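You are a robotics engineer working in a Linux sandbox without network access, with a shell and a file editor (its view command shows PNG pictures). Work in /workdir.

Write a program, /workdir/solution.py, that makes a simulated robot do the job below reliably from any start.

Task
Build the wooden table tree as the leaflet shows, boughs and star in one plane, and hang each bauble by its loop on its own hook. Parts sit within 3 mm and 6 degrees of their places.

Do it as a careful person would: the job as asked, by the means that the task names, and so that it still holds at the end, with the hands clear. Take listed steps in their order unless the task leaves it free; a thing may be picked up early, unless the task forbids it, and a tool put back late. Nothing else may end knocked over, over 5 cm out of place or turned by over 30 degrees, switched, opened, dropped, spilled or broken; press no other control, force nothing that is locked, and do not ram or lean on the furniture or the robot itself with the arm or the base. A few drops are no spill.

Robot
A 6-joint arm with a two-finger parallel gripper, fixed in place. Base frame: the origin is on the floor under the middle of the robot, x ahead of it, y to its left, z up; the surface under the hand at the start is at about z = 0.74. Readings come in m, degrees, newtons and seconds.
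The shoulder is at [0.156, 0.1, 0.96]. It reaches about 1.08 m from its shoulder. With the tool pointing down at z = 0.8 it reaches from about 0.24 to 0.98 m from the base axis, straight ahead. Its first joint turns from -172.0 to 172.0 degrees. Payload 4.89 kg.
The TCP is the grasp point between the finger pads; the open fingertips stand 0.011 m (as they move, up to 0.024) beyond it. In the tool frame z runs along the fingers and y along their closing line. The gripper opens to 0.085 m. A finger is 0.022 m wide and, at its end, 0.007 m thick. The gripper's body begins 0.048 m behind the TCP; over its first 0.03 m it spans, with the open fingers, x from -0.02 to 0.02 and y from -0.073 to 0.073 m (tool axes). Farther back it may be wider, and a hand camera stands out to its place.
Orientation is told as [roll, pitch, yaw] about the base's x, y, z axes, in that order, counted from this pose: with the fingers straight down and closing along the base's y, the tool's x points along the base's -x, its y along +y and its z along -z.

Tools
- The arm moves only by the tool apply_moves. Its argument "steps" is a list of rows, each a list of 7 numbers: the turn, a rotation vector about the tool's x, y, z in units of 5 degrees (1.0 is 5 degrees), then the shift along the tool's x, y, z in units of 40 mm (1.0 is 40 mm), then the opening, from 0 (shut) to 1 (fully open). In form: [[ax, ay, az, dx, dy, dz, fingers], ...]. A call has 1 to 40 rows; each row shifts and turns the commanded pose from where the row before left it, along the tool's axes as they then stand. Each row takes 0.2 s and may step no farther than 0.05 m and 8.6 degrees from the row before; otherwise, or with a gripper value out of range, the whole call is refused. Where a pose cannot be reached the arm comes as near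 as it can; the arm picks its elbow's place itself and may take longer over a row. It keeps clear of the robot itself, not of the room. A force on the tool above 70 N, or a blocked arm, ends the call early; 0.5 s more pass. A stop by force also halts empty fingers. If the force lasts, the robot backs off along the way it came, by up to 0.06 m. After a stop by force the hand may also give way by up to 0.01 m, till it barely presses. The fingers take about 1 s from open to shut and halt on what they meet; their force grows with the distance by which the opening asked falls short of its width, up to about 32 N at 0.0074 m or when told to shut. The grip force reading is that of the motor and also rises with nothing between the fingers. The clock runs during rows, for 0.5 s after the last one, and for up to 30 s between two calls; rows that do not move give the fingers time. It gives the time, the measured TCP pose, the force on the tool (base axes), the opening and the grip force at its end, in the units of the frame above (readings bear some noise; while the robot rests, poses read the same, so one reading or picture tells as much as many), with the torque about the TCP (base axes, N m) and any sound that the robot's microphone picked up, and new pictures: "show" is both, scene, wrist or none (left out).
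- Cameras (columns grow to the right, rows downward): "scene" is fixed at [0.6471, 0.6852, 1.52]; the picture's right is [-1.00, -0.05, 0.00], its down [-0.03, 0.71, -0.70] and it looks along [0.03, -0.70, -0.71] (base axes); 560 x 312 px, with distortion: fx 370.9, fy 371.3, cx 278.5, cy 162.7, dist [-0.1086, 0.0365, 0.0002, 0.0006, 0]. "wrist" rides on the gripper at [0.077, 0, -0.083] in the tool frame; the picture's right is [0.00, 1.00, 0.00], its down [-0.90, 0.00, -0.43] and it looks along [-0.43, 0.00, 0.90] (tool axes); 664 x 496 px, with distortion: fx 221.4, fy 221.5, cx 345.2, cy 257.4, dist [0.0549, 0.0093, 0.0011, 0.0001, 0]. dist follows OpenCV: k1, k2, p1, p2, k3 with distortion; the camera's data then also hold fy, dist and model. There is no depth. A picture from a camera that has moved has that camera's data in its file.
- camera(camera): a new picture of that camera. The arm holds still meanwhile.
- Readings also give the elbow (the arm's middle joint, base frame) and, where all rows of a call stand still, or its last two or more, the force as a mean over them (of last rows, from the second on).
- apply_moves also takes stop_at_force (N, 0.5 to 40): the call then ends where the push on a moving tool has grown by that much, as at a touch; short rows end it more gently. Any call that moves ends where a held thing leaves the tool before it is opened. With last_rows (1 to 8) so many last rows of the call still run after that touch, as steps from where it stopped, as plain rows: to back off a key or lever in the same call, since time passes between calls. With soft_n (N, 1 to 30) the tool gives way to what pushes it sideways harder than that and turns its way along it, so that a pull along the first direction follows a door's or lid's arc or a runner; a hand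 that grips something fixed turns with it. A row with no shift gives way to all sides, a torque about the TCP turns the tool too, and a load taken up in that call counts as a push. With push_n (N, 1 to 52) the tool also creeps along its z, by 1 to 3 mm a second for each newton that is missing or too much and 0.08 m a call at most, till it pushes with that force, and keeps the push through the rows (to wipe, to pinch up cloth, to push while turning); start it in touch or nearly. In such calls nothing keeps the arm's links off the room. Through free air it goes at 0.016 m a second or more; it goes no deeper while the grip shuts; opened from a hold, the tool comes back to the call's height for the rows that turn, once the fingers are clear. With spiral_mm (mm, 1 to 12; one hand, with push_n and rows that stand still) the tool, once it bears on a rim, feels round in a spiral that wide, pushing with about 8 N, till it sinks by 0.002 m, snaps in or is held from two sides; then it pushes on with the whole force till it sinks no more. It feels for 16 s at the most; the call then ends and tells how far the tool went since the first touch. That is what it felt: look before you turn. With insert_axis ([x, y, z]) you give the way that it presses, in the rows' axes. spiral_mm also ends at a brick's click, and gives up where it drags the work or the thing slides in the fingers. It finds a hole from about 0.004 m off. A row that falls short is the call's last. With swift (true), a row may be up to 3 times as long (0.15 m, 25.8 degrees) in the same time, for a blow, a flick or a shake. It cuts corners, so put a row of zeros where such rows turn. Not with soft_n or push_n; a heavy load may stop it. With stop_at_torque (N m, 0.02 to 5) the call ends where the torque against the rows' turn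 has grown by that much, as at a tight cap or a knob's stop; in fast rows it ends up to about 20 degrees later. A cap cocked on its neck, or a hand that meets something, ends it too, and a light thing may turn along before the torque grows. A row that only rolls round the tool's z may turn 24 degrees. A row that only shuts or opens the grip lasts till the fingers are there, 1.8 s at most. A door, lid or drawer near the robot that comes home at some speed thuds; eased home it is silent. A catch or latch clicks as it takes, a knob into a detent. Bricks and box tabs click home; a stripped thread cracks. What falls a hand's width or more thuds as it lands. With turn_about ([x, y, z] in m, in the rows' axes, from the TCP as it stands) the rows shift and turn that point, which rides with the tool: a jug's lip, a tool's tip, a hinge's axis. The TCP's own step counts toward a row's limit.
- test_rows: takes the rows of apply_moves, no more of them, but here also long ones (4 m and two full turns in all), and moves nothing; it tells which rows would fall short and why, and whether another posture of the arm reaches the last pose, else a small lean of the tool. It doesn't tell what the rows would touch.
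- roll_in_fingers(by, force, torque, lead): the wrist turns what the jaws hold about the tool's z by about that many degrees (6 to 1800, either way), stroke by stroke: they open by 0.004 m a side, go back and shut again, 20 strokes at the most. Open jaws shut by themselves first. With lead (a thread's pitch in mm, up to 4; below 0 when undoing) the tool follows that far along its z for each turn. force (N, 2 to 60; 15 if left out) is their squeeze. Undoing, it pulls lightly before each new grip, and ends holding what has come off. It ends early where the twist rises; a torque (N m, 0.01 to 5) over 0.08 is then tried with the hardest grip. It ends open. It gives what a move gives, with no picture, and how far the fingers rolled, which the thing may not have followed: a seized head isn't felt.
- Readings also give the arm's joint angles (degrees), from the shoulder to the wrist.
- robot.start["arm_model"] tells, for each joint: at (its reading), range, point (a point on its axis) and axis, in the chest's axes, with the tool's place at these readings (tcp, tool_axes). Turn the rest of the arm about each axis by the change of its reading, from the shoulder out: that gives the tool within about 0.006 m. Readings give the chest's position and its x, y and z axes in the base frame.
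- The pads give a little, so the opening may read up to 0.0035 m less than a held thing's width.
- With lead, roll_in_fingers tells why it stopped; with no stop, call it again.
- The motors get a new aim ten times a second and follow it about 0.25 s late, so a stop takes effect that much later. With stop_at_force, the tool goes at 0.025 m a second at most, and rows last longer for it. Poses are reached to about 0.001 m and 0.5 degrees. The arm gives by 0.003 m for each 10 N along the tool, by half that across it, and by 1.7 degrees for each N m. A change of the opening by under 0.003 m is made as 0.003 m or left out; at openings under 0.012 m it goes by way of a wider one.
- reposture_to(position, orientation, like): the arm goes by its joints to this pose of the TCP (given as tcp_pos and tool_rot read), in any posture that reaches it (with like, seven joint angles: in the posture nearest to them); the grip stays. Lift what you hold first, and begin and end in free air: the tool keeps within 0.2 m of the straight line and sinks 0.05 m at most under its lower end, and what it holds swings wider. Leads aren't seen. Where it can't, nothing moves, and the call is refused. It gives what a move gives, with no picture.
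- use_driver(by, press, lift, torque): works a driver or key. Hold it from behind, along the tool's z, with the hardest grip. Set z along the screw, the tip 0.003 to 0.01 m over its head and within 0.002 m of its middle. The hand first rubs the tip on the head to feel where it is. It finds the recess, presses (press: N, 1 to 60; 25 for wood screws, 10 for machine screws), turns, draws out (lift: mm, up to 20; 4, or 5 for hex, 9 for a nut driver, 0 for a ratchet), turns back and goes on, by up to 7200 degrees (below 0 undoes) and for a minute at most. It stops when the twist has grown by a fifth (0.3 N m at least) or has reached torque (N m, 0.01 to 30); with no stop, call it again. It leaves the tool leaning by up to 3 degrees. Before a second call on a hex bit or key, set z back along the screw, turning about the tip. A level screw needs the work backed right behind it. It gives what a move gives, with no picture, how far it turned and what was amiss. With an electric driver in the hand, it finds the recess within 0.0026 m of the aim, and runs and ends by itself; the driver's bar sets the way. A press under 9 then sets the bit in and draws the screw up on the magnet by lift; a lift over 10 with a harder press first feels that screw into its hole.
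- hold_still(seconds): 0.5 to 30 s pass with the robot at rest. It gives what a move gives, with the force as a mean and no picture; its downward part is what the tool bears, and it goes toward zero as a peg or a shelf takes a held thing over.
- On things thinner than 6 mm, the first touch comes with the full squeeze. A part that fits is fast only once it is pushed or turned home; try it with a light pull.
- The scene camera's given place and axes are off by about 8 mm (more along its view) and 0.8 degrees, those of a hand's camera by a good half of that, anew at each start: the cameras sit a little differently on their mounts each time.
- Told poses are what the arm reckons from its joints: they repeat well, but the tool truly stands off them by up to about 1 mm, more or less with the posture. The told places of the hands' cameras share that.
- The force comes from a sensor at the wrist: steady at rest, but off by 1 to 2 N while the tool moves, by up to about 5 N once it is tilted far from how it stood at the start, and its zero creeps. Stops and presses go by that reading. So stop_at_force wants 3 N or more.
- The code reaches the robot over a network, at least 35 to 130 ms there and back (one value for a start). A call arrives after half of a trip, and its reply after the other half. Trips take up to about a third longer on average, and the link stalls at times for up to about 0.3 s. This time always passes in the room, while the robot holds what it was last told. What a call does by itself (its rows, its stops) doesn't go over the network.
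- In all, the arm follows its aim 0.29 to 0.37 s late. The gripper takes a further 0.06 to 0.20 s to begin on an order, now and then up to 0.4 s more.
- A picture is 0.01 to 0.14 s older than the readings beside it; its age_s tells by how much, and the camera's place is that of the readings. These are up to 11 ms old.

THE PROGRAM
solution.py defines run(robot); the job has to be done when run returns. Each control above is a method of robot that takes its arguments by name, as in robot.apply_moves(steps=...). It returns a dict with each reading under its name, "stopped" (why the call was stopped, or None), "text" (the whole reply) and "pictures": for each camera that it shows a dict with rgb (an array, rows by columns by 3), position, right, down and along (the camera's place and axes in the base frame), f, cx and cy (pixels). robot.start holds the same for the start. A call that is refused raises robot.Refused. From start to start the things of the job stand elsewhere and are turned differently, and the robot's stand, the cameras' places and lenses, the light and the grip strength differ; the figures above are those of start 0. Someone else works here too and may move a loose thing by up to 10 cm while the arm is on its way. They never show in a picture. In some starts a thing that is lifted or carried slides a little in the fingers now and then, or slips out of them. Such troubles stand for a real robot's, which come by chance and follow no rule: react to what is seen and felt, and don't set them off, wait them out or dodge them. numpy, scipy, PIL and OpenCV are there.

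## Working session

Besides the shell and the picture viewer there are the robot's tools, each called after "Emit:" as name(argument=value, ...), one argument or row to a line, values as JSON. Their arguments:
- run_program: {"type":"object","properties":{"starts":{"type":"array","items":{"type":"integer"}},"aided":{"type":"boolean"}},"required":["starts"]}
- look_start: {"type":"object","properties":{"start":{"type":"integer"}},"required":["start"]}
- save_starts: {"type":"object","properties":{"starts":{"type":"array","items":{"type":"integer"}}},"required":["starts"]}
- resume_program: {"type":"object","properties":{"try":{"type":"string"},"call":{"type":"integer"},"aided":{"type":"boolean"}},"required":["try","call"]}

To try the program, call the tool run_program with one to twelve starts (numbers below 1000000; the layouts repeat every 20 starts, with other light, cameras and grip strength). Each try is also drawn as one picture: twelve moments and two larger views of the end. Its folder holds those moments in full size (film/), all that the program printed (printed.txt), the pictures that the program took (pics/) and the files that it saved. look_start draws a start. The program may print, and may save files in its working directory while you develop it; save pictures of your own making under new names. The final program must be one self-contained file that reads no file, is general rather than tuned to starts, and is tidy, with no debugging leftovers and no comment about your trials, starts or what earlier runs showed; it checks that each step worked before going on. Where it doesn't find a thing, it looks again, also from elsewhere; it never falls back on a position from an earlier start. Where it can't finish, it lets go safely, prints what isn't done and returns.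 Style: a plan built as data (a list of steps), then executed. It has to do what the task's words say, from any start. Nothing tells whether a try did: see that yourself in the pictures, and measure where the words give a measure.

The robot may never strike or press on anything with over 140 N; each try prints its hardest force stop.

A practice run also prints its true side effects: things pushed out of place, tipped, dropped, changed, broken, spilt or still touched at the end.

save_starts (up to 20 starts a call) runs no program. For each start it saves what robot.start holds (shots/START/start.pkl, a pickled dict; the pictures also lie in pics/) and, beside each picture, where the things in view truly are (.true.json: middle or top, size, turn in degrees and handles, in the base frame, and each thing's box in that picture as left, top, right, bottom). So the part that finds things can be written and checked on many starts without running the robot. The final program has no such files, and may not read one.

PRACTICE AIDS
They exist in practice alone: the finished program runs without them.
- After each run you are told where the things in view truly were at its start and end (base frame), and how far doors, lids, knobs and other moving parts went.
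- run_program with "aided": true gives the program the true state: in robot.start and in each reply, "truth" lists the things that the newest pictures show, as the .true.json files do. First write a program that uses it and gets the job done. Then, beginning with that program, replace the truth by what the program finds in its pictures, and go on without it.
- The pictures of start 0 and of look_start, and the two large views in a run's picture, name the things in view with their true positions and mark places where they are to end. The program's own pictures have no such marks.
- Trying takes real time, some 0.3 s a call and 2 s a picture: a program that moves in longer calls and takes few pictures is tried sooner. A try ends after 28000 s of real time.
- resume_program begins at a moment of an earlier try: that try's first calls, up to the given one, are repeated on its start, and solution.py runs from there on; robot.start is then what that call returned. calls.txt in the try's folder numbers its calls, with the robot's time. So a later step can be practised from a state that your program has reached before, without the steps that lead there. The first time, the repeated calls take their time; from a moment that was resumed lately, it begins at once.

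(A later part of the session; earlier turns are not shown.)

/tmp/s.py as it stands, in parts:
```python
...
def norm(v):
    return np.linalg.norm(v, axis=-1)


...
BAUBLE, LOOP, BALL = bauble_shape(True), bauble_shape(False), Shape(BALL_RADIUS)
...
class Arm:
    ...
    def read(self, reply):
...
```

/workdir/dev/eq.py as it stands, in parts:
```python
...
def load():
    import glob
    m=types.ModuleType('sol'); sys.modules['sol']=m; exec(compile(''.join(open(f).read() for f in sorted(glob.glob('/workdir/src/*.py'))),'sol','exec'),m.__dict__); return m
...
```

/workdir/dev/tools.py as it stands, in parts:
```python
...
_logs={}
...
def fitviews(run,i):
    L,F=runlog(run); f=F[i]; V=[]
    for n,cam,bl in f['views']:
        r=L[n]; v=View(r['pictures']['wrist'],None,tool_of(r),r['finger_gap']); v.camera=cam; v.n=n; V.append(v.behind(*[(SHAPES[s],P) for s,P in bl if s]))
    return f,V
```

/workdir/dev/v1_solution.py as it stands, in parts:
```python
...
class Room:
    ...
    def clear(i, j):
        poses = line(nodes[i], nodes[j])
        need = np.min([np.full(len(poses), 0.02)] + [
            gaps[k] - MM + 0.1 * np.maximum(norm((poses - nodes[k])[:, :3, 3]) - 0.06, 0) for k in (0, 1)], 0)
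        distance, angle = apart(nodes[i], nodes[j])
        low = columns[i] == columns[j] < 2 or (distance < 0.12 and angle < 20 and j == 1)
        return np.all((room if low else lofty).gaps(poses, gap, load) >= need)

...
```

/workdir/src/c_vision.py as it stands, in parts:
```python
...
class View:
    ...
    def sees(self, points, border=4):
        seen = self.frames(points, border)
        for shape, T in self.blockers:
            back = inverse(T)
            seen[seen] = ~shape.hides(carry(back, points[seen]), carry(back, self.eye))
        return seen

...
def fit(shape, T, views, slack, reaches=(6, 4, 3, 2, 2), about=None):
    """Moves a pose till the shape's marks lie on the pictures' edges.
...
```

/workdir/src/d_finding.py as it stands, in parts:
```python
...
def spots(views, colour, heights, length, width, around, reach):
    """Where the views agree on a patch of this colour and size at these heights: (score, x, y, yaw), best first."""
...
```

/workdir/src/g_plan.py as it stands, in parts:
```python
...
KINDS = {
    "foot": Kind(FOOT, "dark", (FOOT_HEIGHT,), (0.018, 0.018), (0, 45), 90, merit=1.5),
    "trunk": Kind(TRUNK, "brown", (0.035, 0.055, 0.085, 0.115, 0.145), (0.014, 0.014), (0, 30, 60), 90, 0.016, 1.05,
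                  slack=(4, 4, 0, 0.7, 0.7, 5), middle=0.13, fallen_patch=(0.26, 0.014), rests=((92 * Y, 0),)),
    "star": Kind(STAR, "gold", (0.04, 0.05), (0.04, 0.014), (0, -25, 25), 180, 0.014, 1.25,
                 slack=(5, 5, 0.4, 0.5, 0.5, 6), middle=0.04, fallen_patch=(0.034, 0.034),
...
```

```bash
cd /workdir && cat src/i_job.py
```

```text
# ---------------------------------------------------------------- the job

LOOSE = (5, 5, 2, 6, 6, 10)  # the slack of a part that has fallen or is new in its place
SLIDES = (np.arange(-8, 8.1, 4 / 3), 0, np.arange(-22, 8.1), 0, np.arange(-24, 24.1, 1.2), 0)
PECKS = [0.9 * MM * math.sqrt(i) * heading(137.5 * i) for i in range(12)]
WIGGLE = ((1, 0, 3), (0, 1, -3), (-1, 0, 3), (0, -1, -3), (0, 0, 0))  # mm along x and y, degrees about z
PUSH = 5.0  # newtons
ASKEW = 4.0  # a bauble that has turned on its hook by more than this is turned back
ROUNDS = 8  # how often a step may be taken up


class Job(Bench):
    """Carries out the plan's steps."""

    def __init__(self, robot):
        super().__init__(robot)
        self.width = 0.0  # of the load, between the fingers
        self.last_seen = {}  # the places of the parts that are lost
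        self.misses = []  # the tool poses at which the fingers have failed to get hold of a part
        self.ways_back = []  # steps that lay each part back where it stood, or a bough on top of the trunk's holder

    def prepare(self):
        self.survey()
        spread = joined(self.others()).points
        corners = spread[ConvexHull(spread[:, :2]).vertices]
        places = [(part, self.carriers[part], self.where(part)) for part in (step.part for step in PLAN)]
        places += [(part, "holder", self.where("holder") @ pose(HOLDER_HEIGHT * Z)) for part in BOUGH_HALVES]
        for part, onto, T in places:
            back = inverse(self.where(onto))
            x, y, z = carry(back, T[:3, 3])
            ground = tuple(map(tuple, carry(back, corners)[:, :2]))
            self.ways_back.append(Step("lay", part, onto, (x, y, z), z + 0.03, yaw=yaw_of(back @ T), ground=ground))

    def choose_plane(self):
        """Of the two planes that the square trunk allows, takes the one in which the rest is easier."""
        def cost(turn):
            things, total = dict(self.things), 0.0
            things["trunk"] = (TRUNK, self.where("trunk") @ pose(turn=turn * Z))
            for step in PLAN[1:]:
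                way = best_way(step, things, grips(KINDS[step.part], things[step.part][1]))
                total += 100 if way is None else way[0] ** 2
                things[step.part] = (KINDS[step.part].shape, things[step.onto][1] @ pose(step.place))
            return total
        self.put("trunk", self.where("trunk") @ pose(turn=min((0, 90), key=cost) * Z))

    # ------------------------------------------------------------ how things stand

    def pose_of(self, part):
        return self.where(part) if part in self.things else self.arm.pose @ self.load[1]

    def way(self, step):
        if self.load:
            return best_way(step, self.things, [Grip(0.0, inverse(self.load[1]), self.width)])
        T = self.where(step.part)

        def weighed(hold):
            failures = sum(is_near(T @ hold.tool, miss, 0.015, 18) for miss in self.misses)
            return Grip(hold.cost + 2 * failures, hold.tool, hold.width)
        return best_way(step, self.things, [weighed(hold) for hold in grips(KINDS[step.part], T)])

    def way_back(self, part):
        steps = [step for step in self.ways_back if step.part == part]
        return min(steps, key=lambda step: (self.way(step) or [math.inf])[0])

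    def home(self, step):
        """The part's pose in its place; of those that look alike, the one that it is nearest to."""
        homes = [self.where(step.onto) @ upright(step.place, step.yaw + yaw)
                 for yaw in range(0, 360, KINDS[step.part].period)]
        return min(homes, key=lambda T: apart(T, self.pose_of(step.part))[1])

    def is_threaded(self, step):
        T = self.pose_of(step.part)
        x, y, z = carry(inverse(self.where(step.onto)), T[:3, 3])
        return step.action == "seat" and math.hypot(x, y) < 6 * MM and z < step.top and tilt_of(T) < FALLEN

    def is_done(self, step):
        """A seated part can only be centred or else well off, so it is the height that tells."""
        if not {step.part, step.onto} <= set(self.things):
            return False
        T, home = self.where(step.part), self.home(step)
        if step.action == "hang":
            return is_near(T, home, 8 * MM, 180)
        return is_near(T, home, 7 * MM, 6) and abs(T[2, 3] - home[2, 3]) < 3.5 * MM

    def is_holding(self):
        self.arm.move(rest=3)
        return self.arm.gap > self.width - 3 * MM

    def can_go_on(self, step):
        return self.is_threaded(step) or self.way(step) or self.way(self.way_back(step.part))

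    def lose(self, part):
        self.last_seen[part] = self.pose_of(part)[:3, 3]
        self.things.pop(part, None)

    def find_in_place(self, step):
        """Looks for a part at the place that a step brings it to; tells whether it is there."""
        kind, home = KINDS[step.part], self.where(step.onto) @ upright(step.place, step.yaw)
        if step.action == "lay" and kind.shape is BAUBLE:
            views = self.screened(self.views_round(home[:3, 3], 0.09))
            return self.recognise_fallen(step.part, views, shifted(home, (BALL_SUNK - BALL_RADIUS) * Z))
        self.note(step.part, home, step.onto)
        views = self.views_round(carry(home, kind.middle * Z), 0.1 + kind.middle)
        del self.things[step.part]
        views = self.screened(views)
        turned, asides = [home @ pose(turn=yaw * Z) for yaw in range(-75, 91, 15)], np.arange(-18, 19, 3)
        heights = np.arange(0, max(step.top - step.place[2], 0) / MM + 5, 2)
        starts = [T for spans in ((0, 0, heights), (asides, asides, 0))
                  for T in scan(kind.shape, turned, views, (*spans, 0, 0, (-5, 0, 5)))]
        found = best_fit(kind.shape, starts, views, (3, 3, 2, 4, 4, 5))
        if is_seen(kind.shape, found):
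            self.note(step.part, found.pose, step.onto)
        return is_seen(kind.shape, found)

    def seek(self, step):
        """Looks for a lost part, first in its place or holder if it was lost there; tells whether it was found."""
        lost_at = self.last_seen[step.part]
        for move in (step, *self.ways_back):
            is_close = norm((carry(self.where(move.onto), move.place) - lost_at)[:2]) < 0.05
            if move.part == step.part and is_close and self.find_in_place(move):
                return True
        searched = []
        for place in [lost_at] + [carry(self.where(move.onto), move.place) for move in (PLAN[0], *self.ways_back)]:
            if all(norm(place[:2] - other[:2]) > 0.15 for other in searched):
                searched.append(place)
                if self.find_fallen(step.part, place):
                    return True
        return False

    def check_load(self, name, *views):
        """Measures how the part sits in the fingers, where it may have slid."""
        shape, held = self.load
        if self.arm.gap < self.width - 3 * MM:
            raise Trouble(f"the {name} has slipped")
        views = [view.behind(*self.others()).from_tool() for view in views]
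        slack = {BAUBLE: (1, 1.5, 2, 6, 1.5, 4), TRUNK: (2, 2, 0.7, 2, 0.7, 2)}.get(shape, (0.5, 2, 0.4, 2, 0.5, 2))
        plumb = 0 if shape is BAUBLE else azimuth(self.arm.pose[2, [2, 0]])
        about = pose(carry(held, 0 * Z if shape is TRUNK else KINDS[name].middle * Z), plumb * Y)

        def merit(found):
            """Wooden parts mostly slide down and baubles along the fingers; they may swing as they go."""
            slide = inverse(about) @ found.pose @ inverse(held) @ about
            swing = {TRUNK: 22, BAUBLE: 50}.get(shape, 100)
            return found.support - (slide[0, 3] / 0.01) ** 2 - (norm(turn_of(slide)) / swing) ** 2

        found = fit(shape, held, views, slack)
        if found.support < 0.9:
            if shape is BAUBLE:
                starts = [held] + scan(BALL, [held], views, (0, 0, np.arange(-18, 8.1), 0, 0, 0), about, 4)
                ball = best_fit(BALL, starts, views, (0.7, 1, 2, 0, 0, 0), (3, 2, 2), about).pose
                starts = [ball @ pose(turn=roll * X) for roll in (0, -7, 7, -14, 14)]
                slid = best_fit(shape, starts, views, slack, (4, 3, 2, 2), merit=merit)
            else:
                starts = scan(shape, [held], views, SLIDES, about, 16)
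                slid = best_fit(shape, starts, views, (1.5, 2, 3, 2, 3, 2), (4, 3, 2, 2), about, merit=merit)
            found = slid if merit(slid) > merit(found) + 0.1 else found
        if found.support < SEEN - 0.18:
            raise Trouble(f"the {name} does not sit in the fingers as it should")
        self.load = (shape, found.pose)

    # ------------------------------------------------------------ picking up and letting go

    def take(self, step):
        name, kind, arm = step.part, KINDS[step.part], self.arm
        slack = LOOSE if name in self.last_seen else kind.slack
        turns = (0, 20, -20, 40, -40) if kind.shape is TRUNK else (0,)
        for _ in range(5):
            way, before = self.way(step), self.where(name)
            if way is None:
                self.lose(name)
                raise Trouble(f"the {name} cannot be reached where it seems to be")
            grasp, width = before @ way[1].tool, way[1].width
            arm.opening = opening_for(kind, width)
            views = self.glances(hover(grasp, kind), 0.045, 0.0)
            if not self.measure(name, views, slack, turns):
                if name in self.last_seen or not self.follow(name) or self.where(name) is before:
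                    self.lose(name)
                    raise Trouble(f"the {name} is not where it was")
            elif is_near(before, self.where(name), 0.01, 12):
                change, pads = self.where(name) @ inverse(before), carry(grasp, PADS)
                grasp = upright(carry(change, pads), turn_of(change)[2]) @ pose(-pads) @ grasp
                if self.close_on(name, grasp, width, views, slack):
                    if not self.is_threaded(step):
                        arm.go(shifted(arm.pose, 0.05 * Z), stride=0.01)
                    return
        raise Trouble(f"the {name} would not be picked up")

    def close_on(self, name, grasp, width, views, slack):
        """Goes in on a part and grips it if it is still there; tells whether the fingers hold it."""
        kind, arm, T = KINDS[name], self.arm, self.where(name)
        if (arm.feel(hover(grasp, kind), grasp, stride=0.005, rest=2, show="wrist")
                and fit(kind.shape, T, self.screened([arm.view], name), slack, (2, 2)).support > SEEN - 0.2):
            self.measure(name, views + [arm.view], slack)
            held = inverse(arm.pose) @ self.where(name)
            arm.fingers(0.0)
            if abs(arm.gap - width + MM) < 3.5 * MM:
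                cocked = arm.gap > width + 0.4 * MM
                self.load, self.width = (kind.shape, held if cocked else squared(kind, held)), width
                del self.things[name]
                return True
            arm.fingers(opening_for(kind, width))
        self.misses.append(grasp)
        arm.move(hover(grasp, kind), stride=0.01)
        return False

    def let_go(self, step):
        """Opens the fingers, backs off and looks where the part has stayed."""
        arm = self.arm
        self.note(step.part, self.pose_of(step.part), step.onto)
        self.load = None
        arm.fingers(release_for(step, self.width))
        views, slack = [arm.look(backed_off(arm.pose), stride=0.012)], (3, 3, 2, 8, 8, 15)
        if step.action == "hang":
            self.put(step.part, self.home(step))
        elif step.action == "seat":
            T = self.where(step.part)
            views = self.views_round(carry(T, KINDS[step.part].middle * Z), 0.14, facing(T, 90, 45, 135), 2)
            slack = (3, 3, 2, 1, 1, 3)
            self.measure(step.onto, views, (3, 3, 0, 0.5, 0.5, 0))
        if step.action == "lay" or not self.measure(step.part, views, slack):
            self.lose(step.part)
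        elif step.action == "seat" and self.is_done(step):
            self.put(step.part, shifted(self.where(step.part), (self.home(step) - self.where(step.part))[2, 3] * Z))

    # ------------------------------------------------------------ bringing a part to its place

    def stages(self, step):
        """The load's poses along the way into its place."""
        way = self.way(step)
        if way is None:
            raise Trouble(f"the {step.part} cannot be brought to its place")
        return [self.where(step.onto) @ stage for stage in lead_in(step, way[2])]

    def line_up(self, step):
        """Brings the load near the way into its place and measures both; gives the load's poses along that way."""
        looked_from = None
        for _ in range(5):
            stages = self.stages(step)
            front = stages[0] @ inverse(self.load[1])
            if looked_from is not None and is_near(front, looked_from, 0.025, 30):
                return stages
            views = self.peeks(front, step.onto, (*step.place[:2], step.top))
            self.check_load(step.part, *views)
            looked_from = front
            if not self.measure_onto(step.onto, views):
                if not self.follow(step.onto):
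                    raise Trouble(f"the {step.onto} is not where it was")
                looked_from = front if step.action == "hang" else None
        raise Trouble(f"the {step.onto} would not stay in its place")

    def measure_onto(self, name, views):
        if name == "trunk":
            return self.measure(name, views, (3, 3, 0.6, 1, 1, 1), height=0.03)
        if name != "foot":
            return self.measure(name, views, (3, 3, 0.7, 1.5, 2, 2))
        if not self.measure(name, views, (4, 4, 0, 0, 0, 3), (0, 15, -15)):
            return False
        self.put(name, fit(FOOT_HOLE, self.where(name), self.screened(views, name), (1, 1, 0, 0, 0, 3), (3, 2, 2)).pose)
        return True

    def off(self, T):
        """Where the load is, seen from a pose."""
        return (inverse(T) @ self.arm.pose @ self.load[1])[:3, 3]

    def aim(self, T):
        """Brings the load to a pose; the arm moves in small jumps, so it may take a second go."""
        for _ in range(2):
            self.arm.go(T @ inverse(self.load[1]), stride=0.01, rest=1)
            if np.abs(self.off(T)[:2]).max() < 0.5 * MM:
                break

    def slide(self, T, height, stride, force=TOUCH):
        """Moves the load along a pose's z till it touches or has this height there; gives the height reached."""
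        self.arm.feel(shifted(self.arm.pose, (height - self.off(T)[2]) * T[:3, 2]), stride=stride, force=force)
        return self.off(T)[2]

    def wiggle(self, home):
        """Presses lightly and works the load about, which frees it where it has jammed."""
        now, grip = home @ pose(self.off(home)), inverse(self.load[1])
        self.arm.go(*[now @ pose((x * MM, y * MM, -2 * MM), turn * Z) @ grip for x, y, turn in WIGGLE])

    def enter(self, step, home):
        """Feels for the mouth of the close fit and works the load into it; failing that, takes it off again."""
        mouth = step.mouth - step.place[2]
        for i, peck in enumerate(PECKS):
            if self.off(home)[2] < mouth - 5 * MM:
                break
            if i % 4 == 0:
                self.slide(home, mouth + 8 * MM, 0.005)
                self.check_load(step.part, self.arm.look(self.arm.pose))
                if self.off(home)[2] > mouth + 14 * MM:
                    break
            self.aim(home @ pose(peck + (mouth + 3 * MM) * Z))
            if self.slide(home, mouth - 8 * MM, 0.0012, PUSH) > mouth - 5 * MM:
                self.wiggle(home)
                self.slide(home, mouth - 8 * MM, 0.0012, PUSH)
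        if self.off(home)[2] > mouth - 5 * MM:
            self.aim(home @ pose((self.off(home)[2] + 3 * MM) * Z))
            self.slide(home, step.top + 0.03 - step.place[2], 0.005)
            raise Trouble(f"the {step.part} does not go in")

    def seat(self, step):
        if not self.is_threaded(step):
            self.arm.go(self.line_up(step)[0] @ inverse(self.load[1]), stride=0.02)
        home = self.home(step)
        self.enter(step, home)
        for force in (PUSH, PUSH, 1.5 * PUSH, 2 * PUSH, 3 * PUSH):
            if self.off(home)[2] < 6 * MM or self.slide(home, 4 * MM, 0.004, force) < 6 * MM:
                self.slide(home, -4 * MM, 0.0012, force + PUSH / 2)
            self.check_load(step.part, self.arm.look(self.arm.pose))
            if self.off(home)[2] < 3 * MM:
                break
            self.wiggle(home)

    def hang(self, step):
        arm, stages = self.arm, self.line_up(step)
        tool = [stage @ inverse(self.load[1]) for stage in stages]

        def check_loop(stage):
            self.check_load(step.part, arm.view)
            if norm(carry(self.pose_of(step.part), LOOP_HEIGHT * Z) - carry(stage, LOOP_HEIGHT * Z)) > 4 * MM:
                raise Trouble(f"the {step.part}'s loop is off the line of its hook")

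        if not arm.feel(*(self.way_to(tool[0]) or tool[:1]), stride=0.005, force=PUSH, rest=2, show="wrist"):
            raise Trouble(f"the hand has met something in front of the {step.onto}")
        check_loop(stages[0])
        tool = [stage @ inverse(self.load[1]) for stage in stages]
        try:
            if not arm.feel(*tool[:3], stride=0.004, rest=2, show="wrist"):
                raise Trouble(f"the {step.part} has met something on the way to its hook")
            check_loop(stages[2])
        except Trouble:
            if self.is_holding():
                arm.move(*[T for T in tool[1::-1] if apart(T, tool[2])[0] > apart(arm.pose, tool[2])[0]], stride=0.004)
            raise
        arm.feel(stages[3] @ inverse(self.load[1]), stride=0.002)

    def twist_of(self, step):
        """Measures from both sides how far a bauble has turned on its hook."""
        name, home = step.part, self.home(step)
        views = [self.arm.view] + self.glances(self.arm.pose, 0.08, -0.08)
        self.put(name, home)
        if not self.measure(name, views, (2, 2, 1, 2, 2, 12)):
            self.lose(name)
            raise Trouble(f"the {name} does not show on its hook")
        views = self.screened(views + [view.yellowness() for view in views], name)
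        self.put(name, fit(LOOP, self.where(name), views, (1, 1, 1, 1, 1, 20), (3, 2, 2)).pose)
        return turn_of(self.where(name) @ inverse(home))[2]

    def straighten(self, step):
        """A bauble may turn as it swings free; if it has, the fingers take it by its ball and turn it back."""
        arm, opening = self.arm, self.arm.opening
        for tries_left in (2, 1, 0):
            twist = self.twist_of(step)
            if abs(twist) < ASKEW:
                return
            way = tries_left and squaring(step.part, self.things, twist)
            if not way:
                raise Trouble(f"the {step.part} stays {abs(twist):.0f} degrees askew on its hook")
            grasp, square = way
            arm.go(*self.clear_way_to(backed_off(grasp)))
            if arm.feel(grasp, stride=0.005):
                arm.fingers(0.0)
                arm.move(square, stride=0.002, stop_at_force=TOUCH)
                arm.fingers(opening)
            arm.look(backed_off(arm.pose), stride=0.012)

    def lay(self, step):
        self.check_load(step.part, *self.glances(self.stages(step)[0] @ inverse(self.load[1]), 0.0))
        above, down = (stage @ inverse(self.load[1]) for stage in self.stages(step))
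        self.arm.go(*self.clear_way_to(above), stride=0.02)
        if self.arm.feel(shifted(down, 3 * MM * Z), stride=0.003):
            self.arm.feel(shifted(down, -8 * MM * Z), stride=0.001)

    # ------------------------------------------------------------ seeing a step through

    def perform(self, step):
        if not self.load:
            self.take(step)
        getattr(self, step.action)(step)
        self.let_go(step)
        if step.action == "hang" and self.is_done(step):
            self.straighten(step)

    def carry_out(self, step):
        """Works at a step till it is done; tells whether it is.

        A part that lies or is held so that it cannot go to its place is first laid back where it came from.
        """
        for _ in range(ROUNDS):
            try:
                if not (self.load or step.part in self.things or self.seek(step)):
                    print(f"The {step.part} is nowhere to be seen.")
                    return False
                if self.is_done(step):
                    return True
                self.perform(step if self.is_threaded(step) or self.way(step) else self.way_back(step.part))
            except Trouble as trouble:
                print(f"Setback: {trouble}.")
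                if self.load and not (self.is_holding() and self.can_go_on(step)):
                    self.set_down(step.part)
        if self.load and not self.is_threaded(step):
            with contextlib.suppress(Trouble):
                self.perform(self.way_back(step.part))
        if self.load:
            self.set_down(step.part)
        return self.is_done(step)

    def set_down(self, part):
        """Lowers whatever is still between the fingers onto what is under it, and lets go."""
        arm = self.arm
        if arm.gap > 3 * MM:
            arm.move(shifted(arm.pose, (TABLE - arm.pose[2, 3]) * Z), stride=0.004, stop_at_force=TOUCH)
        self.lose(part)
        self.load = None
        arm.fingers(opening_for(KINDS[part], self.width))
        if self.is_clear(backed_off(arm.pose)):
            arm.move(backed_off(arm.pose), stride=0.012)

    def fallen_since(self, steps):
        """Looks the tree over, and gives up for lost the baubles of these steps that do not show on their hooks."""
        T = self.where("long bough")
        views = self.views_round(carry(T, 0.06 * Z), 0.2, facing(T, 50, 130, 90))
        gone = [step for step in steps if not self.measure(step.part, views, (3, 3, 2, 5, 5, 15))]
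        if gone:
            self.follow("foot")
        for step in gone:
            self.lose(step.part)
        return gone

    def work_through(self, plan, done):
        """Carries out the plan and adds its steps to a set as they are done; all builds on the seated parts."""
        for step in plan:
            if self.carry_out(step):
                done.add(step)
            elif step.action == "seat":
                return
            if step.part == "trunk":
                self.choose_plane()
        gone = self.fallen_since([step for step in plan if step.action == "hang" and step in done])
        done.difference_update(gone)
        done.update(filter(self.carry_out, gone))


def run(robot):
    job, done = Job(robot), set()
    try:
        job.prepare()
        job.work_through(PLAN, done)
    except Trouble as trouble:
        print(f"Stopped: {trouble}.")
    left = [step.part for step in PLAN if step not in done]
    print("Not done: " + ", ".join(left) if left else "The tree is built and its baubles hang.")
```

```bash
cd /workdir && cat src/g_plan.py src/f_arm.py
```

```text
# ---------------------------------------------------------------- the plan

BOUGH_HALVES = {"long bough": 112, "medium bough": 80, "short bough": 48}
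BAUBLE_BOUGHS = {"red": "long bough", "silver": "medium bough", "blue": "short bough"}
BAUBLE_RESTS = tuple((tilt * Y, spin) for tilt in range(12, 111, 14) for spin in (0, 45, 90, 135))
HANGING = HOOK[1][1] * MM + 1.9 * MM - LOOP_RADIUS - LOOP_HEIGHT  # a hung ball's height over its bough's underside

KINDS = {
    "foot": Kind(FOOT, "dark", (FOOT_HEIGHT,), (0.018, 0.018), (0, 45), 90, merit=1.5),
    "trunk": Kind(TRUNK, "brown", (0.035, 0.055, 0.085, 0.115, 0.145), (0.014, 0.014), (0, 30, 60), 90, 0.016, 1.05,
                  slack=(4, 4, 0, 0.7, 0.7, 5), middle=0.13, fallen_patch=(0.26, 0.014), rests=((92 * Y, 0),)),
    "star": Kind(STAR, "gold", (0.04, 0.05), (0.04, 0.014), (0, -25, 25), 180, 0.014, 1.25,
                 slack=(5, 5, 0.4, 0.5, 0.5, 6), middle=0.04, fallen_patch=(0.034, 0.034),
                 rests=((90 * X, 0), (0 * X, 0))),
    **{name: Kind(bough_shape(half, hole), "green", (0.017,), (2 * half * MM, BOUGH_WIDTH), width=BOUGH_WIDTH,
                  middle=0.017, fallen_patch=(2 * half * MM, BOUGH_WIDTH),
                  rests=((0 * X, 0), (90 * X, 0), (180 * X, 0)))
       for (name, half), hole in zip(BOUGH_HALVES.items(), (16.8, 12.8, 8.8))},
    **{f"{colour} bauble {number}": Kind(BAUBLE, colour, (0.0,), (0.022, 0.022), (0, 60, 120), 180, 0.028, 1.0,
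                                         slack=(4, 4, 0.7, 4, 4, 2), fallen_patch=(0.022, 0.022), rests=BAUBLE_RESTS)
       for colour in BAUBLE_BOUGHS for number in (1, 2)},
}


@dataclasses.dataclass(frozen=True)
class Step:
    """Bring a part to a place in the frame of what takes it: "seat" it, "hang" it or "lay" it back."""
    action: str
    part: str
    onto: str
    place: tuple
    top: float = 0.0  # the height in that frame above which it is free
    mouth: float = 0.0  # the height from which on it is a close fit
    yaw: float = 0.0
    ground: tuple = ()  # the corners of the ground that the job's things take up, in that frame


PLAN = [
    Step("seat", "trunk", "foot", (0, 0, FOOT_FLOOR), FOOT_HEIGHT, FOOT_HEIGHT),
    Step("seat", "long bough", "trunk", (0, 0, 82 * MM), TRUNK_HEIGHT, 146 * MM),
    Step("seat", "medium bough", "trunk", (0, 0, 146 * MM), TRUNK_HEIGHT, 210 * MM),
    Step("seat", "short bough", "trunk", (0, 0, 210 * MM), TRUNK_HEIGHT, TRUNK_HEIGHT),
    Step("seat", "star", "trunk", (0, 0, 210 * MM + BOUGH_HEIGHT), TRUNK_HEIGHT, TRUNK_HEIGHT),
] + [
    Step("hang", f"{colour} bauble {number}", bough, (side * (BOUGH_HALVES[bough] + HOOK[1][0]) * MM, 0, HANGING))
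    for colour, bough in BAUBLE_BOUGHS.items() for number, side in ((1, 1), (2, -1))
]


# ---------------------------------------------------------------- how to hold a part and bring it to its place

PADS = 12 * MM * Z  # the middle of the finger pads in the tool frame
PAD_HALF = 11 * MM
CAMERA = np.array([77, 0, -83]) * MM
BALL_DEPTH = BALL_RADIUS - BALL_SUNK - 1.5 * MM  # how far below a ball's middle the fingertips may go
FALLEN = 20  # a part that tilts by more than this does not stand
ROLLS = (0, -10, 10, -18, 18)  # by how much the hand may lean across a bough that it takes
TWISTS = (0, -3, 3, -5, 5, -10, 10, -20, 20, -32, 32)  # by how much a bauble's loop may end askew on its hook
BATCH = 64  # how many poses are checked at a time


@dataclasses.dataclass(frozen=True)
class Grip:
    """A way to hold a part: the tool's pose in the part's frame, and the width between the fingers."""
    cost: float
    tool: np.ndarray
    width: float


def pinching(point, yaw, lean, depth, width):
    """The tool pose that has a point well between the pads, and the fingertips no more than a depth below it."""
    inset = depth / (abs(math.sin(math.radians(lean))) + math.cos(math.radians(lean)))
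    return tool_pose(point, yaw, lean) @ pose((np.sign(lean) * (inset - PAD_HALF), 0, inset - finger_reach(width)))


def standing_grips(kind):
    """(cost, tool pose in the part's frame) with the fingers closing along the part's y."""
    if kind.shape is TRUNK:
        return [((lean - 48) / 15, tool_pose((0, 0, 0.115), 0, lean)) for lean in (48, 56, 64)]
    if kind.shape is STAR:
        return [(abs(lean - 25) / 20, tool_pose((0, 0, 0.056), 0, lean)) for lean in (0, 12, 25, 37, 48)]
    ways = []
    for lean, back, roll in itertools.product(range(10, 56, 5), np.arange(0, 0.3 * kind.patch[0], 0.008), ROLLS):
        tips = pose((-back, 0, (2.5 + 0.5 * abs(roll)) * MM + PAD_HALF * math.sin(math.radians(lean))), roll * X)
        tool = tips @ tool_pose((0, 0, 0), 0, lean) @ pose(-finger_reach(kind.width) * Z)
        crowding = max(0.05 - norm(kind.shape.points - carry(tool, CAMERA)).min(), 0) / 0.02
        ways.append((abs(lean - 28) / 25 + (back / 0.04) ** 2 + abs(roll) / 5 + crowding, tool))
    return ways


def fallen_grips(kind, T):
    """(cost, tool pose, width) for a wooden part that has fallen over.

    Trunk and star are taken so that the hand can stand them up. A bough is taken high, to be tipped back.
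    """
    if kind.shape is TRUNK or kind.shape is STAR:
        height, depth, width = (0.115, 6 * MM, kind.width) if kind.shape is TRUNK else (STAR_ARMS, 5 * MM, STAR_SPAN)
        return [(abs(lean + 38) / 15, pinching(carry(T, height * Z), azimuth(T[:3, 2]), lean, depth, width), width)
                for lean in range(-46, -13, 8)]
    width, height = (BOUGH_HEIGHT, BOUGH_WIDTH) if tilt_of(T) < 135 else (BOUGH_WIDTH, BOUGH_HEIGHT)
    top = carry(T, kind.middle * Z) + height / 2 * Z
    ways = []
    for yaw, lean, roll in itertools.product((yaw_of(T), yaw_of(T) + 180), range(-45, 46, 15), ROLLS):
        tool = pinching((0, 0, 0), yaw, lean, (8 + 0.2 * abs(roll)) * MM, width)
        ways.append((abs(lean) / 15 + abs(roll) / 5, pose(top, roll * heading(yaw)) @ tool, width))
    return ways


def bauble_grips(kind, T):
    """(cost, tool pose, width); best is a hand that leans ahead under the loop, and looks through it."""
    ways, standing = [], tilt_of(T) < 60
    ideals = [T @ tool_pose((0, 0, 0), yaw, 28) for yaw in (0, 180)]
    for yaw, lean in itertools.product(range(0, 360, 10), range(10, 56, 5) if standing else range(-50, 51, 10)):
        tool = pinching(T[:3, 3], yaw_of(T) + yaw, lean, BALL_DEPTH, kind.width)
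        askew = max(abs(T[:3, 2] @ tool[:3, 1]) - 0.45, 0)  # a finger may then brush the loop
        ways.append((min(apart(tool, ideal)[1] for ideal in ideals) / 15 + 50 * askew, tool, kind.width))
    return ways


def grips(kind, T):
    """The ways to take a part that is at a pose."""
    if kind.shape is BAUBLE:
        ways = bauble_grips(kind, T)
    elif tilt_of(T) > FALLEN:
        ways = fallen_grips(kind, T)
    else:
        ways = [(cost, T @ pose(turn=yaw * Z) @ tool, kind.width)
                for cost, tool in standing_grips(kind) for yaw in range(0, 360, kind.period)]
    return [Grip(cost + awkwardness(tool), inverse(T) @ tool, width) for cost, tool, width in ways]


def awkwardness(tools):
    """A small cost that favours a hand which faces away from the robot."""
    return 0.05 * (1 + np.sum(unit(tools[..., :2, 0]) * unit(tools[..., :2, 3] - SHOULDER[:2]), -1))


def squared(kind, held):
    """A part's pose in the tool frame once the fingers have pressed it straight between them."""
    if kind.shape is not BAUBLE:
        across = held[:3, np.abs(held[1, :3]).argmax()]
        held = pose(PADS, np.degrees(np.cross(across, np.sign(across[1]) * Y))) @ pose(-PADS) @ held
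    return shifted(held, -carry(held, kind.middle * Z)[1] * Y)


def tippings(step):
    """(cost, pose) in which to put a bough down, so that it stands, falls upright or falls from its top onto its side.

    Only the ground between the job's things is known to be free for the bough's ends and for the leaning hand.
    """
    kind, edges = KINDS[step.part], ConvexHull(step.ground).equations
    asides = np.arange(-4, 5) * (0.03 if step.onto == "table" else 0.004)
    moves = list(itertools.product(asides, asides, range(0, 360, 15)))
    places = upright(step.place, step.yaw) @ np.array([upright((x, y, 0), yaw) for x, y, yaw in moves])
    shifts, turns = norm(np.array(moves)[:, :2]), np.abs(wrap(np.array(moves)[:, 2], 180))
    changes = shifts / 0.1 + turns / 90 if step.onto == "table" else 1 + shifts / 0.03
    ways = []
    for roll in (0, -32, 32, -135, 135):
        ends = [(-kind.patch[0] / 2, 0, 0, 1), (kind.patch[0] / 2, 0, 0, 1), (0, np.sign(roll) * 0.12, 0, 1)]
        strays = np.max(edges @ places[:, [0, 1, 3]] @ np.transpose(ends), (1, 2), initial=0)
        costs = (roll / 30) ** 2 + changes + (strays / 0.02) ** 2
        ways += zip(costs[strays < 0.08], places[strays < 0.08] @ resting(kind.shape, pose(turn=roll * X), 5 * MM))
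    return ways


@functools.cache
def attitudes(step):
    """The ways a part may come to its place, cheapest first: costs, and poses in the frame of what takes it."""
    kind, home = KINDS[step.part], upright(step.place, step.yaw)
    if step.action == "hang":
        ways = []
        for side, twist, pitch, roll in itertools.product((0, 180), TWISTS, range(-20, 21, 10), range(-32, 33, 8)):
            yaw = twist + 0.045 * roll * pitch  # a bauble that is let go aslant both ways turns as it swings down
            about_loop = pose(LOOP_HEIGHT * Z, (side + yaw) * Z) @ pose(turn=roll * X) @ pose(turn=pitch * Y)
            cost = abs(twist) / 2.5 + (yaw / 15) ** 2 + (pitch / 14) ** 2 + (roll / 18) ** 2
            ways.append((cost, home @ about_loop @ pose(-LOOP_HEIGHT * Z)))
    elif step.action == "lay" and kind.shape is BAUBLE:
        ways = [(abs(wrap(yaw, 180)) / 45 + tilt / 8 + lift / 3,
                 home @ pose(lift * MM * Z, tilt * heading(axis)) @ pose(turn=yaw * Z))
                for yaw in range(0, 360, 15) for lift in (2, 6, 10, 14) for tilt in (0, 12, 24, 36, 55, 75, 100)
                for axis in range(0, 360, 45 if tilt else 360)]
    elif step.action == "lay" and step.part in BOUGH_HALVES:
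        ways = tippings(step)
    else:
        ways = [(0.0, home @ pose(turn=yaw * Z)) for yaw in range(0, 360, kind.period)]
    return tuple(np.array(column) for column in zip(*sorted(ways, key=lambda way: way[0])))


def lead_in(step, attitude):
    """The part's poses from in front of its place into it, in the frame of what takes it."""
    if step.action != "hang":
        return [shifted(attitude, (step.top + 0.03 - step.place[2]) * Z), attitude]
    out = np.sign(step.place[0]) * X
    run, rise = (np.array(HOOK[2]) - HOOK[1]) * MM
    at_tip = shifted(attitude, run * out + (rise + LOOP_RADIUS - 1.9 * MM) * Z)
    threaded = shifted(attitude, -2 * MM * out + (LOOP_RADIUS - 1.4 * MM) * Z)
    return [shifted(at_tip, 0.02 * out + 2 * MM * Z), at_tip, threaded, shifted(attitude, -2 * MM * out + 1.5 * MM * Z)]


def hover(grasp, kind):
    """Where the open hand waits before it closes in on a part."""
    return backed_off(grasp) if kind.shape is TRUNK or grasp[2, 0] > 0.05 else shifted(grasp, 0.05 * Z)


def opening_for(kind, width):
    return width + (0.014 if kind.shape is BAUBLE else 0.02)


def release_for(step, width):
    return width + 0.005 if step.action == "lay" else opening_for(KINDS[step.part], width)


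def squaring(name, things, twist):
    """The tool poses at which to take a hanging bauble by its ball and to let it go without its twist, or None."""
    kind, T = KINDS[name], things[name][1]
    room = Room([thing for other, thing in things.items() if other != name], 1.0)
    opening, untwist = opening_for(kind, kind.width), upright(T[:3, 3] + 0.5 * MM * Z, -twist) @ pose(-T[:3, 3])
    ways = sorted(itertools.product(range(0, 360, 10), range(15, 61, 5), range(-24, 25, 8)),
                  key=lambda way: norm([wrap(way[0], 180), way[1] - 30, way[2]]))
    grasps = np.array([upright(T[:3, 3], yaw_of(T) + yaw) @ pose(turn=roll * X)
                       @ pinching((0, 0, 0), 0, lean, BALL_DEPTH, kind.width) for yaw, lean, roll in ways])
    for grasp in grasps[room.leeway(grasps) > MM]:
        stops = backed_off(grasp), grasp, untwist @ grasp, backed_off(untwist @ grasp)
        if room.gaps(stops[1:3], opening).min() > MM and room.gaps(path(*stops, stride=FINE), opening).min() > MM:
            return stops[1:3]
    return None


def best_way(step, things, holds):
    """The cheapest (cost, grip, attitude) that is clear from the pick-up to the retreat, or None.

    things maps names to (shape, pose); if the part is not among them, it is in the hand already.
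    """
    kind, frame, in_hand = KINDS[step.part], things[step.onto][1], step.part not in things
    room = Room([thing for name, thing in things.items() if name != step.part], 0.4 if in_hand else 1.0)
    beside = Room([thing for name, thing in things.items() if name not in (step.part, step.onto)])
    costs, arrivals = attitudes(step)
    tools = np.array([hold.tool if in_hand else inverse(squared(kind, inverse(hold.tool))) for hold in holds])
    ends = frame @ arrivals @ tools[:, None]

    @functools.cache
    def can_take(j):
        grasp = things[step.part][1] @ holds[j].tool
        return (room.gaps(path(hover(grasp, kind), grasp), opening_for(kind, holds[j].width)).min() > MM / 2
                and room.gaps(path(grasp, shifted(grasp, 0.05 * Z)), holds[j].width).min() > MM / 2)

    @functools.cache
    def can_end(j, batch):
        poses = ends[j, batch * BATCH:][:BATCH]
        clear = (poses[:, 2, 2] < 0) & (room.leeway(poses) > MM)
        if clear.any():
            clear[clear] = room.gaps(poses[clear], holds[j].width) > MM
        return clear

    def can_bring(j, k, pivot=0):
        tool, width = tools[j] @ pose(PADS, pivot * Y) @ pose(-PADS), holds[j].width
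        way = path(*[frame @ T @ tool for T in lead_in(step, arrivals[k])])
        return (room.gaps(path(way[-1], backed_off(way[-1])), release_for(step, width)).min() > MM
                and room.gaps(way, width).min() > MM
                and beside.gaps(pose(3 * MM * Z) @ way, width, (kind.shape, inverse(tool))).min() > MM)

    totals = np.array([hold.cost for hold in holds])[:, None] + costs + awkwardness(ends)
    best = None
    for j, k in zip(*np.unravel_index(np.argsort(totals, None), totals.shape)):
        if best and totals[j, k] > best[0]:
            break
        if (in_hand or can_take(j)) and can_end(j, k // BATCH)[k % BATCH] and can_bring(j, k):
            # it counts against a grip if it would not do after the part has swung a little in the fingers
            tight = step.action == "seat" and not in_hand and not (can_bring(j, k, -9) and can_bring(j, k, 9))
            if not best or totals[j, k] + tight < best[0]:
                best = totals[j, k] + tight, holds[j], arrivals[k]
    return best


# ---------------------------------------------------------------- moving

FULLY_OPEN = 0.085
TOUCH = 3.5  # newtons


class Arm:
    """The robot's calls, in terms of poses; view is the hand camera's latest picture."""

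    def __init__(self, robot):
        self.robot, self.mount, self.opening = robot, np.eye(4), FULLY_OPEN
        self.read(robot.start)

    def read(self, reply):
        self.reply, self.gap = reply, reply["finger_gap"]
        self.stopped = reply["stopped"] or next((key for key in reply if key.startswith("out of reach")), None)
        self.pose = pose(reply["tcp_pos"])
        turn = Rotation.from_euler("xyz", reply["tool_rot"], degrees=True)
        self.pose[:3, :3] = turn.as_matrix() @ np.diag([-1.0, 1.0, -1.0])
        if "wrist" in reply.get("pictures", {}):
            self.view = View(reply["pictures"]["wrist"], self.mount, self.pose, self.gap)

    @property
    def opening_now(self):
        """The gap that the fingers have or are about to have."""
        return self.opening or self.gap

    def move(self, *stops, stride=0.04, rest=0, show=None, **options):
        """Goes straight from stop to stop, then rests for some rows; tells whether nothing stopped it."""
        poses = [self.pose]
        for stop in stops:
            poses += [poses[-1]] * (len(poses) > 1) + list(line(poses[-1], stop, stride, turn=8.0))
        poses += [poses[-1]] * rest
        steps = [inverse(A) @ B for A, B in zip(poses, poses[1:])]
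        rows = [[*(turn_of(step) / 5).tolist(), *(step[:3, 3] / 0.04).tolist(), self.opening / FULLY_OPEN]
                for step in steps]
        for first in range(0, len(rows), 40):
            if show and first + 40 >= len(rows):
                options["show"] = show
            try:
                self.read(self.robot.apply_moves(steps=rows[first:first + 40], **options))
            except self.robot.Refused as refusal:
                raise Trouble(f"a move was refused: {refusal}") from refusal
            if self.stopped:
                return False
        return True

    def go(self, *stops, **options):
        """A move through free air."""
        if not self.move(*stops, **options):
            raise Trouble(self.stopped)

    def feel(self, *stops, stride, force=TOUCH, **options):
        """A move that ends at a touch; tells whether it got all the way."""
        if not self.move(*stops, stride=stride, stop_at_force=force, **options) and "force" not in self.stopped:
            raise Trouble(self.stopped)
        return not self.stopped

    def look(self, *stops, stride=0.04):
        self.go(*stops, stride=stride, rest=2, show="wrist")
        return self.view

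    def fingers(self, opening):
        self.opening = opening
        self.move(rest=2)
```

```bash
cd /workdir && cat > dev/t94.py <<'EOF'
exec(open('/workdir/dev/tools.py').read())
D=pickle.load(open('/tmp/fallen.pkl','rb')); last=None; R=[]
for run,i,part,d,sup,nv,T in D:
    if run!=last: _logs.clear(); last=run
    f,V=fitviews(run,i); kind=KINDS[part]; m=T[:3,3]
    if sum(v.sees(m[None])[0] for v in V)<2: continue
    P=spots(V,kind.colour,m[2:],*kind.patch,m,0.03)
    col=max([p[0] for p in P],default=0)
    col8=max([p[0] for p in P if norm(np.array(p[1:3])-m[:2])<0.008],default=0)
    loop=fit(LOOP, T, V, (0, 0, 0, 2, 2, 2), (2, 2)).support
    R.append((d<.013,sup,col,col8,loop,run,i,part,d))
pickle.dump(R,open('/tmp/r94.pkl','wb'))
for t in (True,False):
    Q=sorted([r for r in R if r[0]==t and r[4]>.5],key=lambda r:(r[1]+r[3]/4)*(1 if t else -1)); print(t,len(Q),len([r for r in R if r[0]==t]))
    for r in Q[:10]: print('  ',f'm8 {r[1]+r[3]/4:.2f} m {r[1]+r[2]/4:.2f} sup {r[1]:.2f} col {r[2]:.2f} col8 {r[3]:.2f} loop {r[4]:.2f} d {r[8]*1000:.0f}',*r[5:8])
EOF
time python dev/t94.py
```

```text
True 54 64
   m8 0.46 m 0.56 sup 0.46 col 0.43 col8 0.00 loop 0.52 d 13 025_start61 106 red bauble 1
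   m8 0.77 m 0.77 sup 0.64 col 0.49 col8 0.49 loop 0.57 d 11 049_start260 204 silver bauble 1
   m8 0.79 m 0.79 sup 0.58 col 0.82 col8 0.82 loop 0.56 d 4 049_start260 68 red bauble 1
   m8 0.79 m 0.79 sup 0.58 col 0.81 col8 0.81 loop 0.65 d 4 049_start260 108 red bauble 1
   m8 0.81 m 0.81 sup 0.60 col 0.83 col8 0.83 loop 0.69 d 5 049_start260 73 red bauble 1
   m8 0.81 m 0.81 sup 0.63 col 0.74 col8 0.74 loop 0.65 d 5 049_start262 157 red bauble 2
   m8 0.82 m 0.82 sup 0.60 col 0.90 col8 0.90 loop 0.62 d 10 025_start61 182 blue bauble 1
   m8 0.83 m 0.83 sup 0.63 col 0.83 col8 0.83 loop 0.66 d 4 049_start260 153 red bauble 1
   m8 0.83 m 0.83 sup 0.74 col 0.37 col8 0.37 loop 0.68 d 0 049_start267 117 silver bauble 1
   m8 0.84 m 0.84 sup 0.61 col 0.90 col8 0.90 loop 0.67 d 10 025_start61 186 blue bauble 1
False 42 110
   m8 0.68 m 0.68 sup 0.52 col 0.64 col8 0.64 loop 0.54 d 881 025_start61 137 red bauble 2
   m8 0.68 m 0.68 sup 0.52 col 0.64 col8 0.64 loop 0.53 d 873 025_start61 78 red bauble 1
   m8 0.67 m 0.67 sup 0.51 col 0.65 col8 0.65 loop 0.52 d 846 025_start61 110 red bauble 1
   m8 0.64 m 0.64 sup 0.49 col 0.62 col8 0.62 loop 0.55 d 641 028_start103 187 red bauble 2
   m8 0.63 m 0.63 sup 0.52 col 0.43 col8 0.43 loop 0.57 d 676 049_start262 226 silver bauble 1
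   m8 0.63 m 0.63 sup 0.47 col 0.62 col8 0.62 loop 0.56 d 390 023_start43 150 red bauble 2
   m8 0.62 m 0.77 sup 0.62 col 0.61 col8 0.00 loop 0.71 d 772 049_start262 329 silver bauble 2
   m8 0.61 m 0.75 sup 0.61 col 0.57 col8 0.00 loop 0.59 d 779 049_start262 261 silver bauble 1
   m8 0.60 m 0.73 sup 0.60 col 0.53 col8 0.00 loop 0.66 d 885 025_start61 112 red bauble 1
   m8 0.58 m 0.74 sup 0.58 col 0.64 col8 0.00 loop 0.53 d 767 049_start262 246 silver bauble 1
real	1m2.477s
user	1m55.378s
sys	0m5.231s
```

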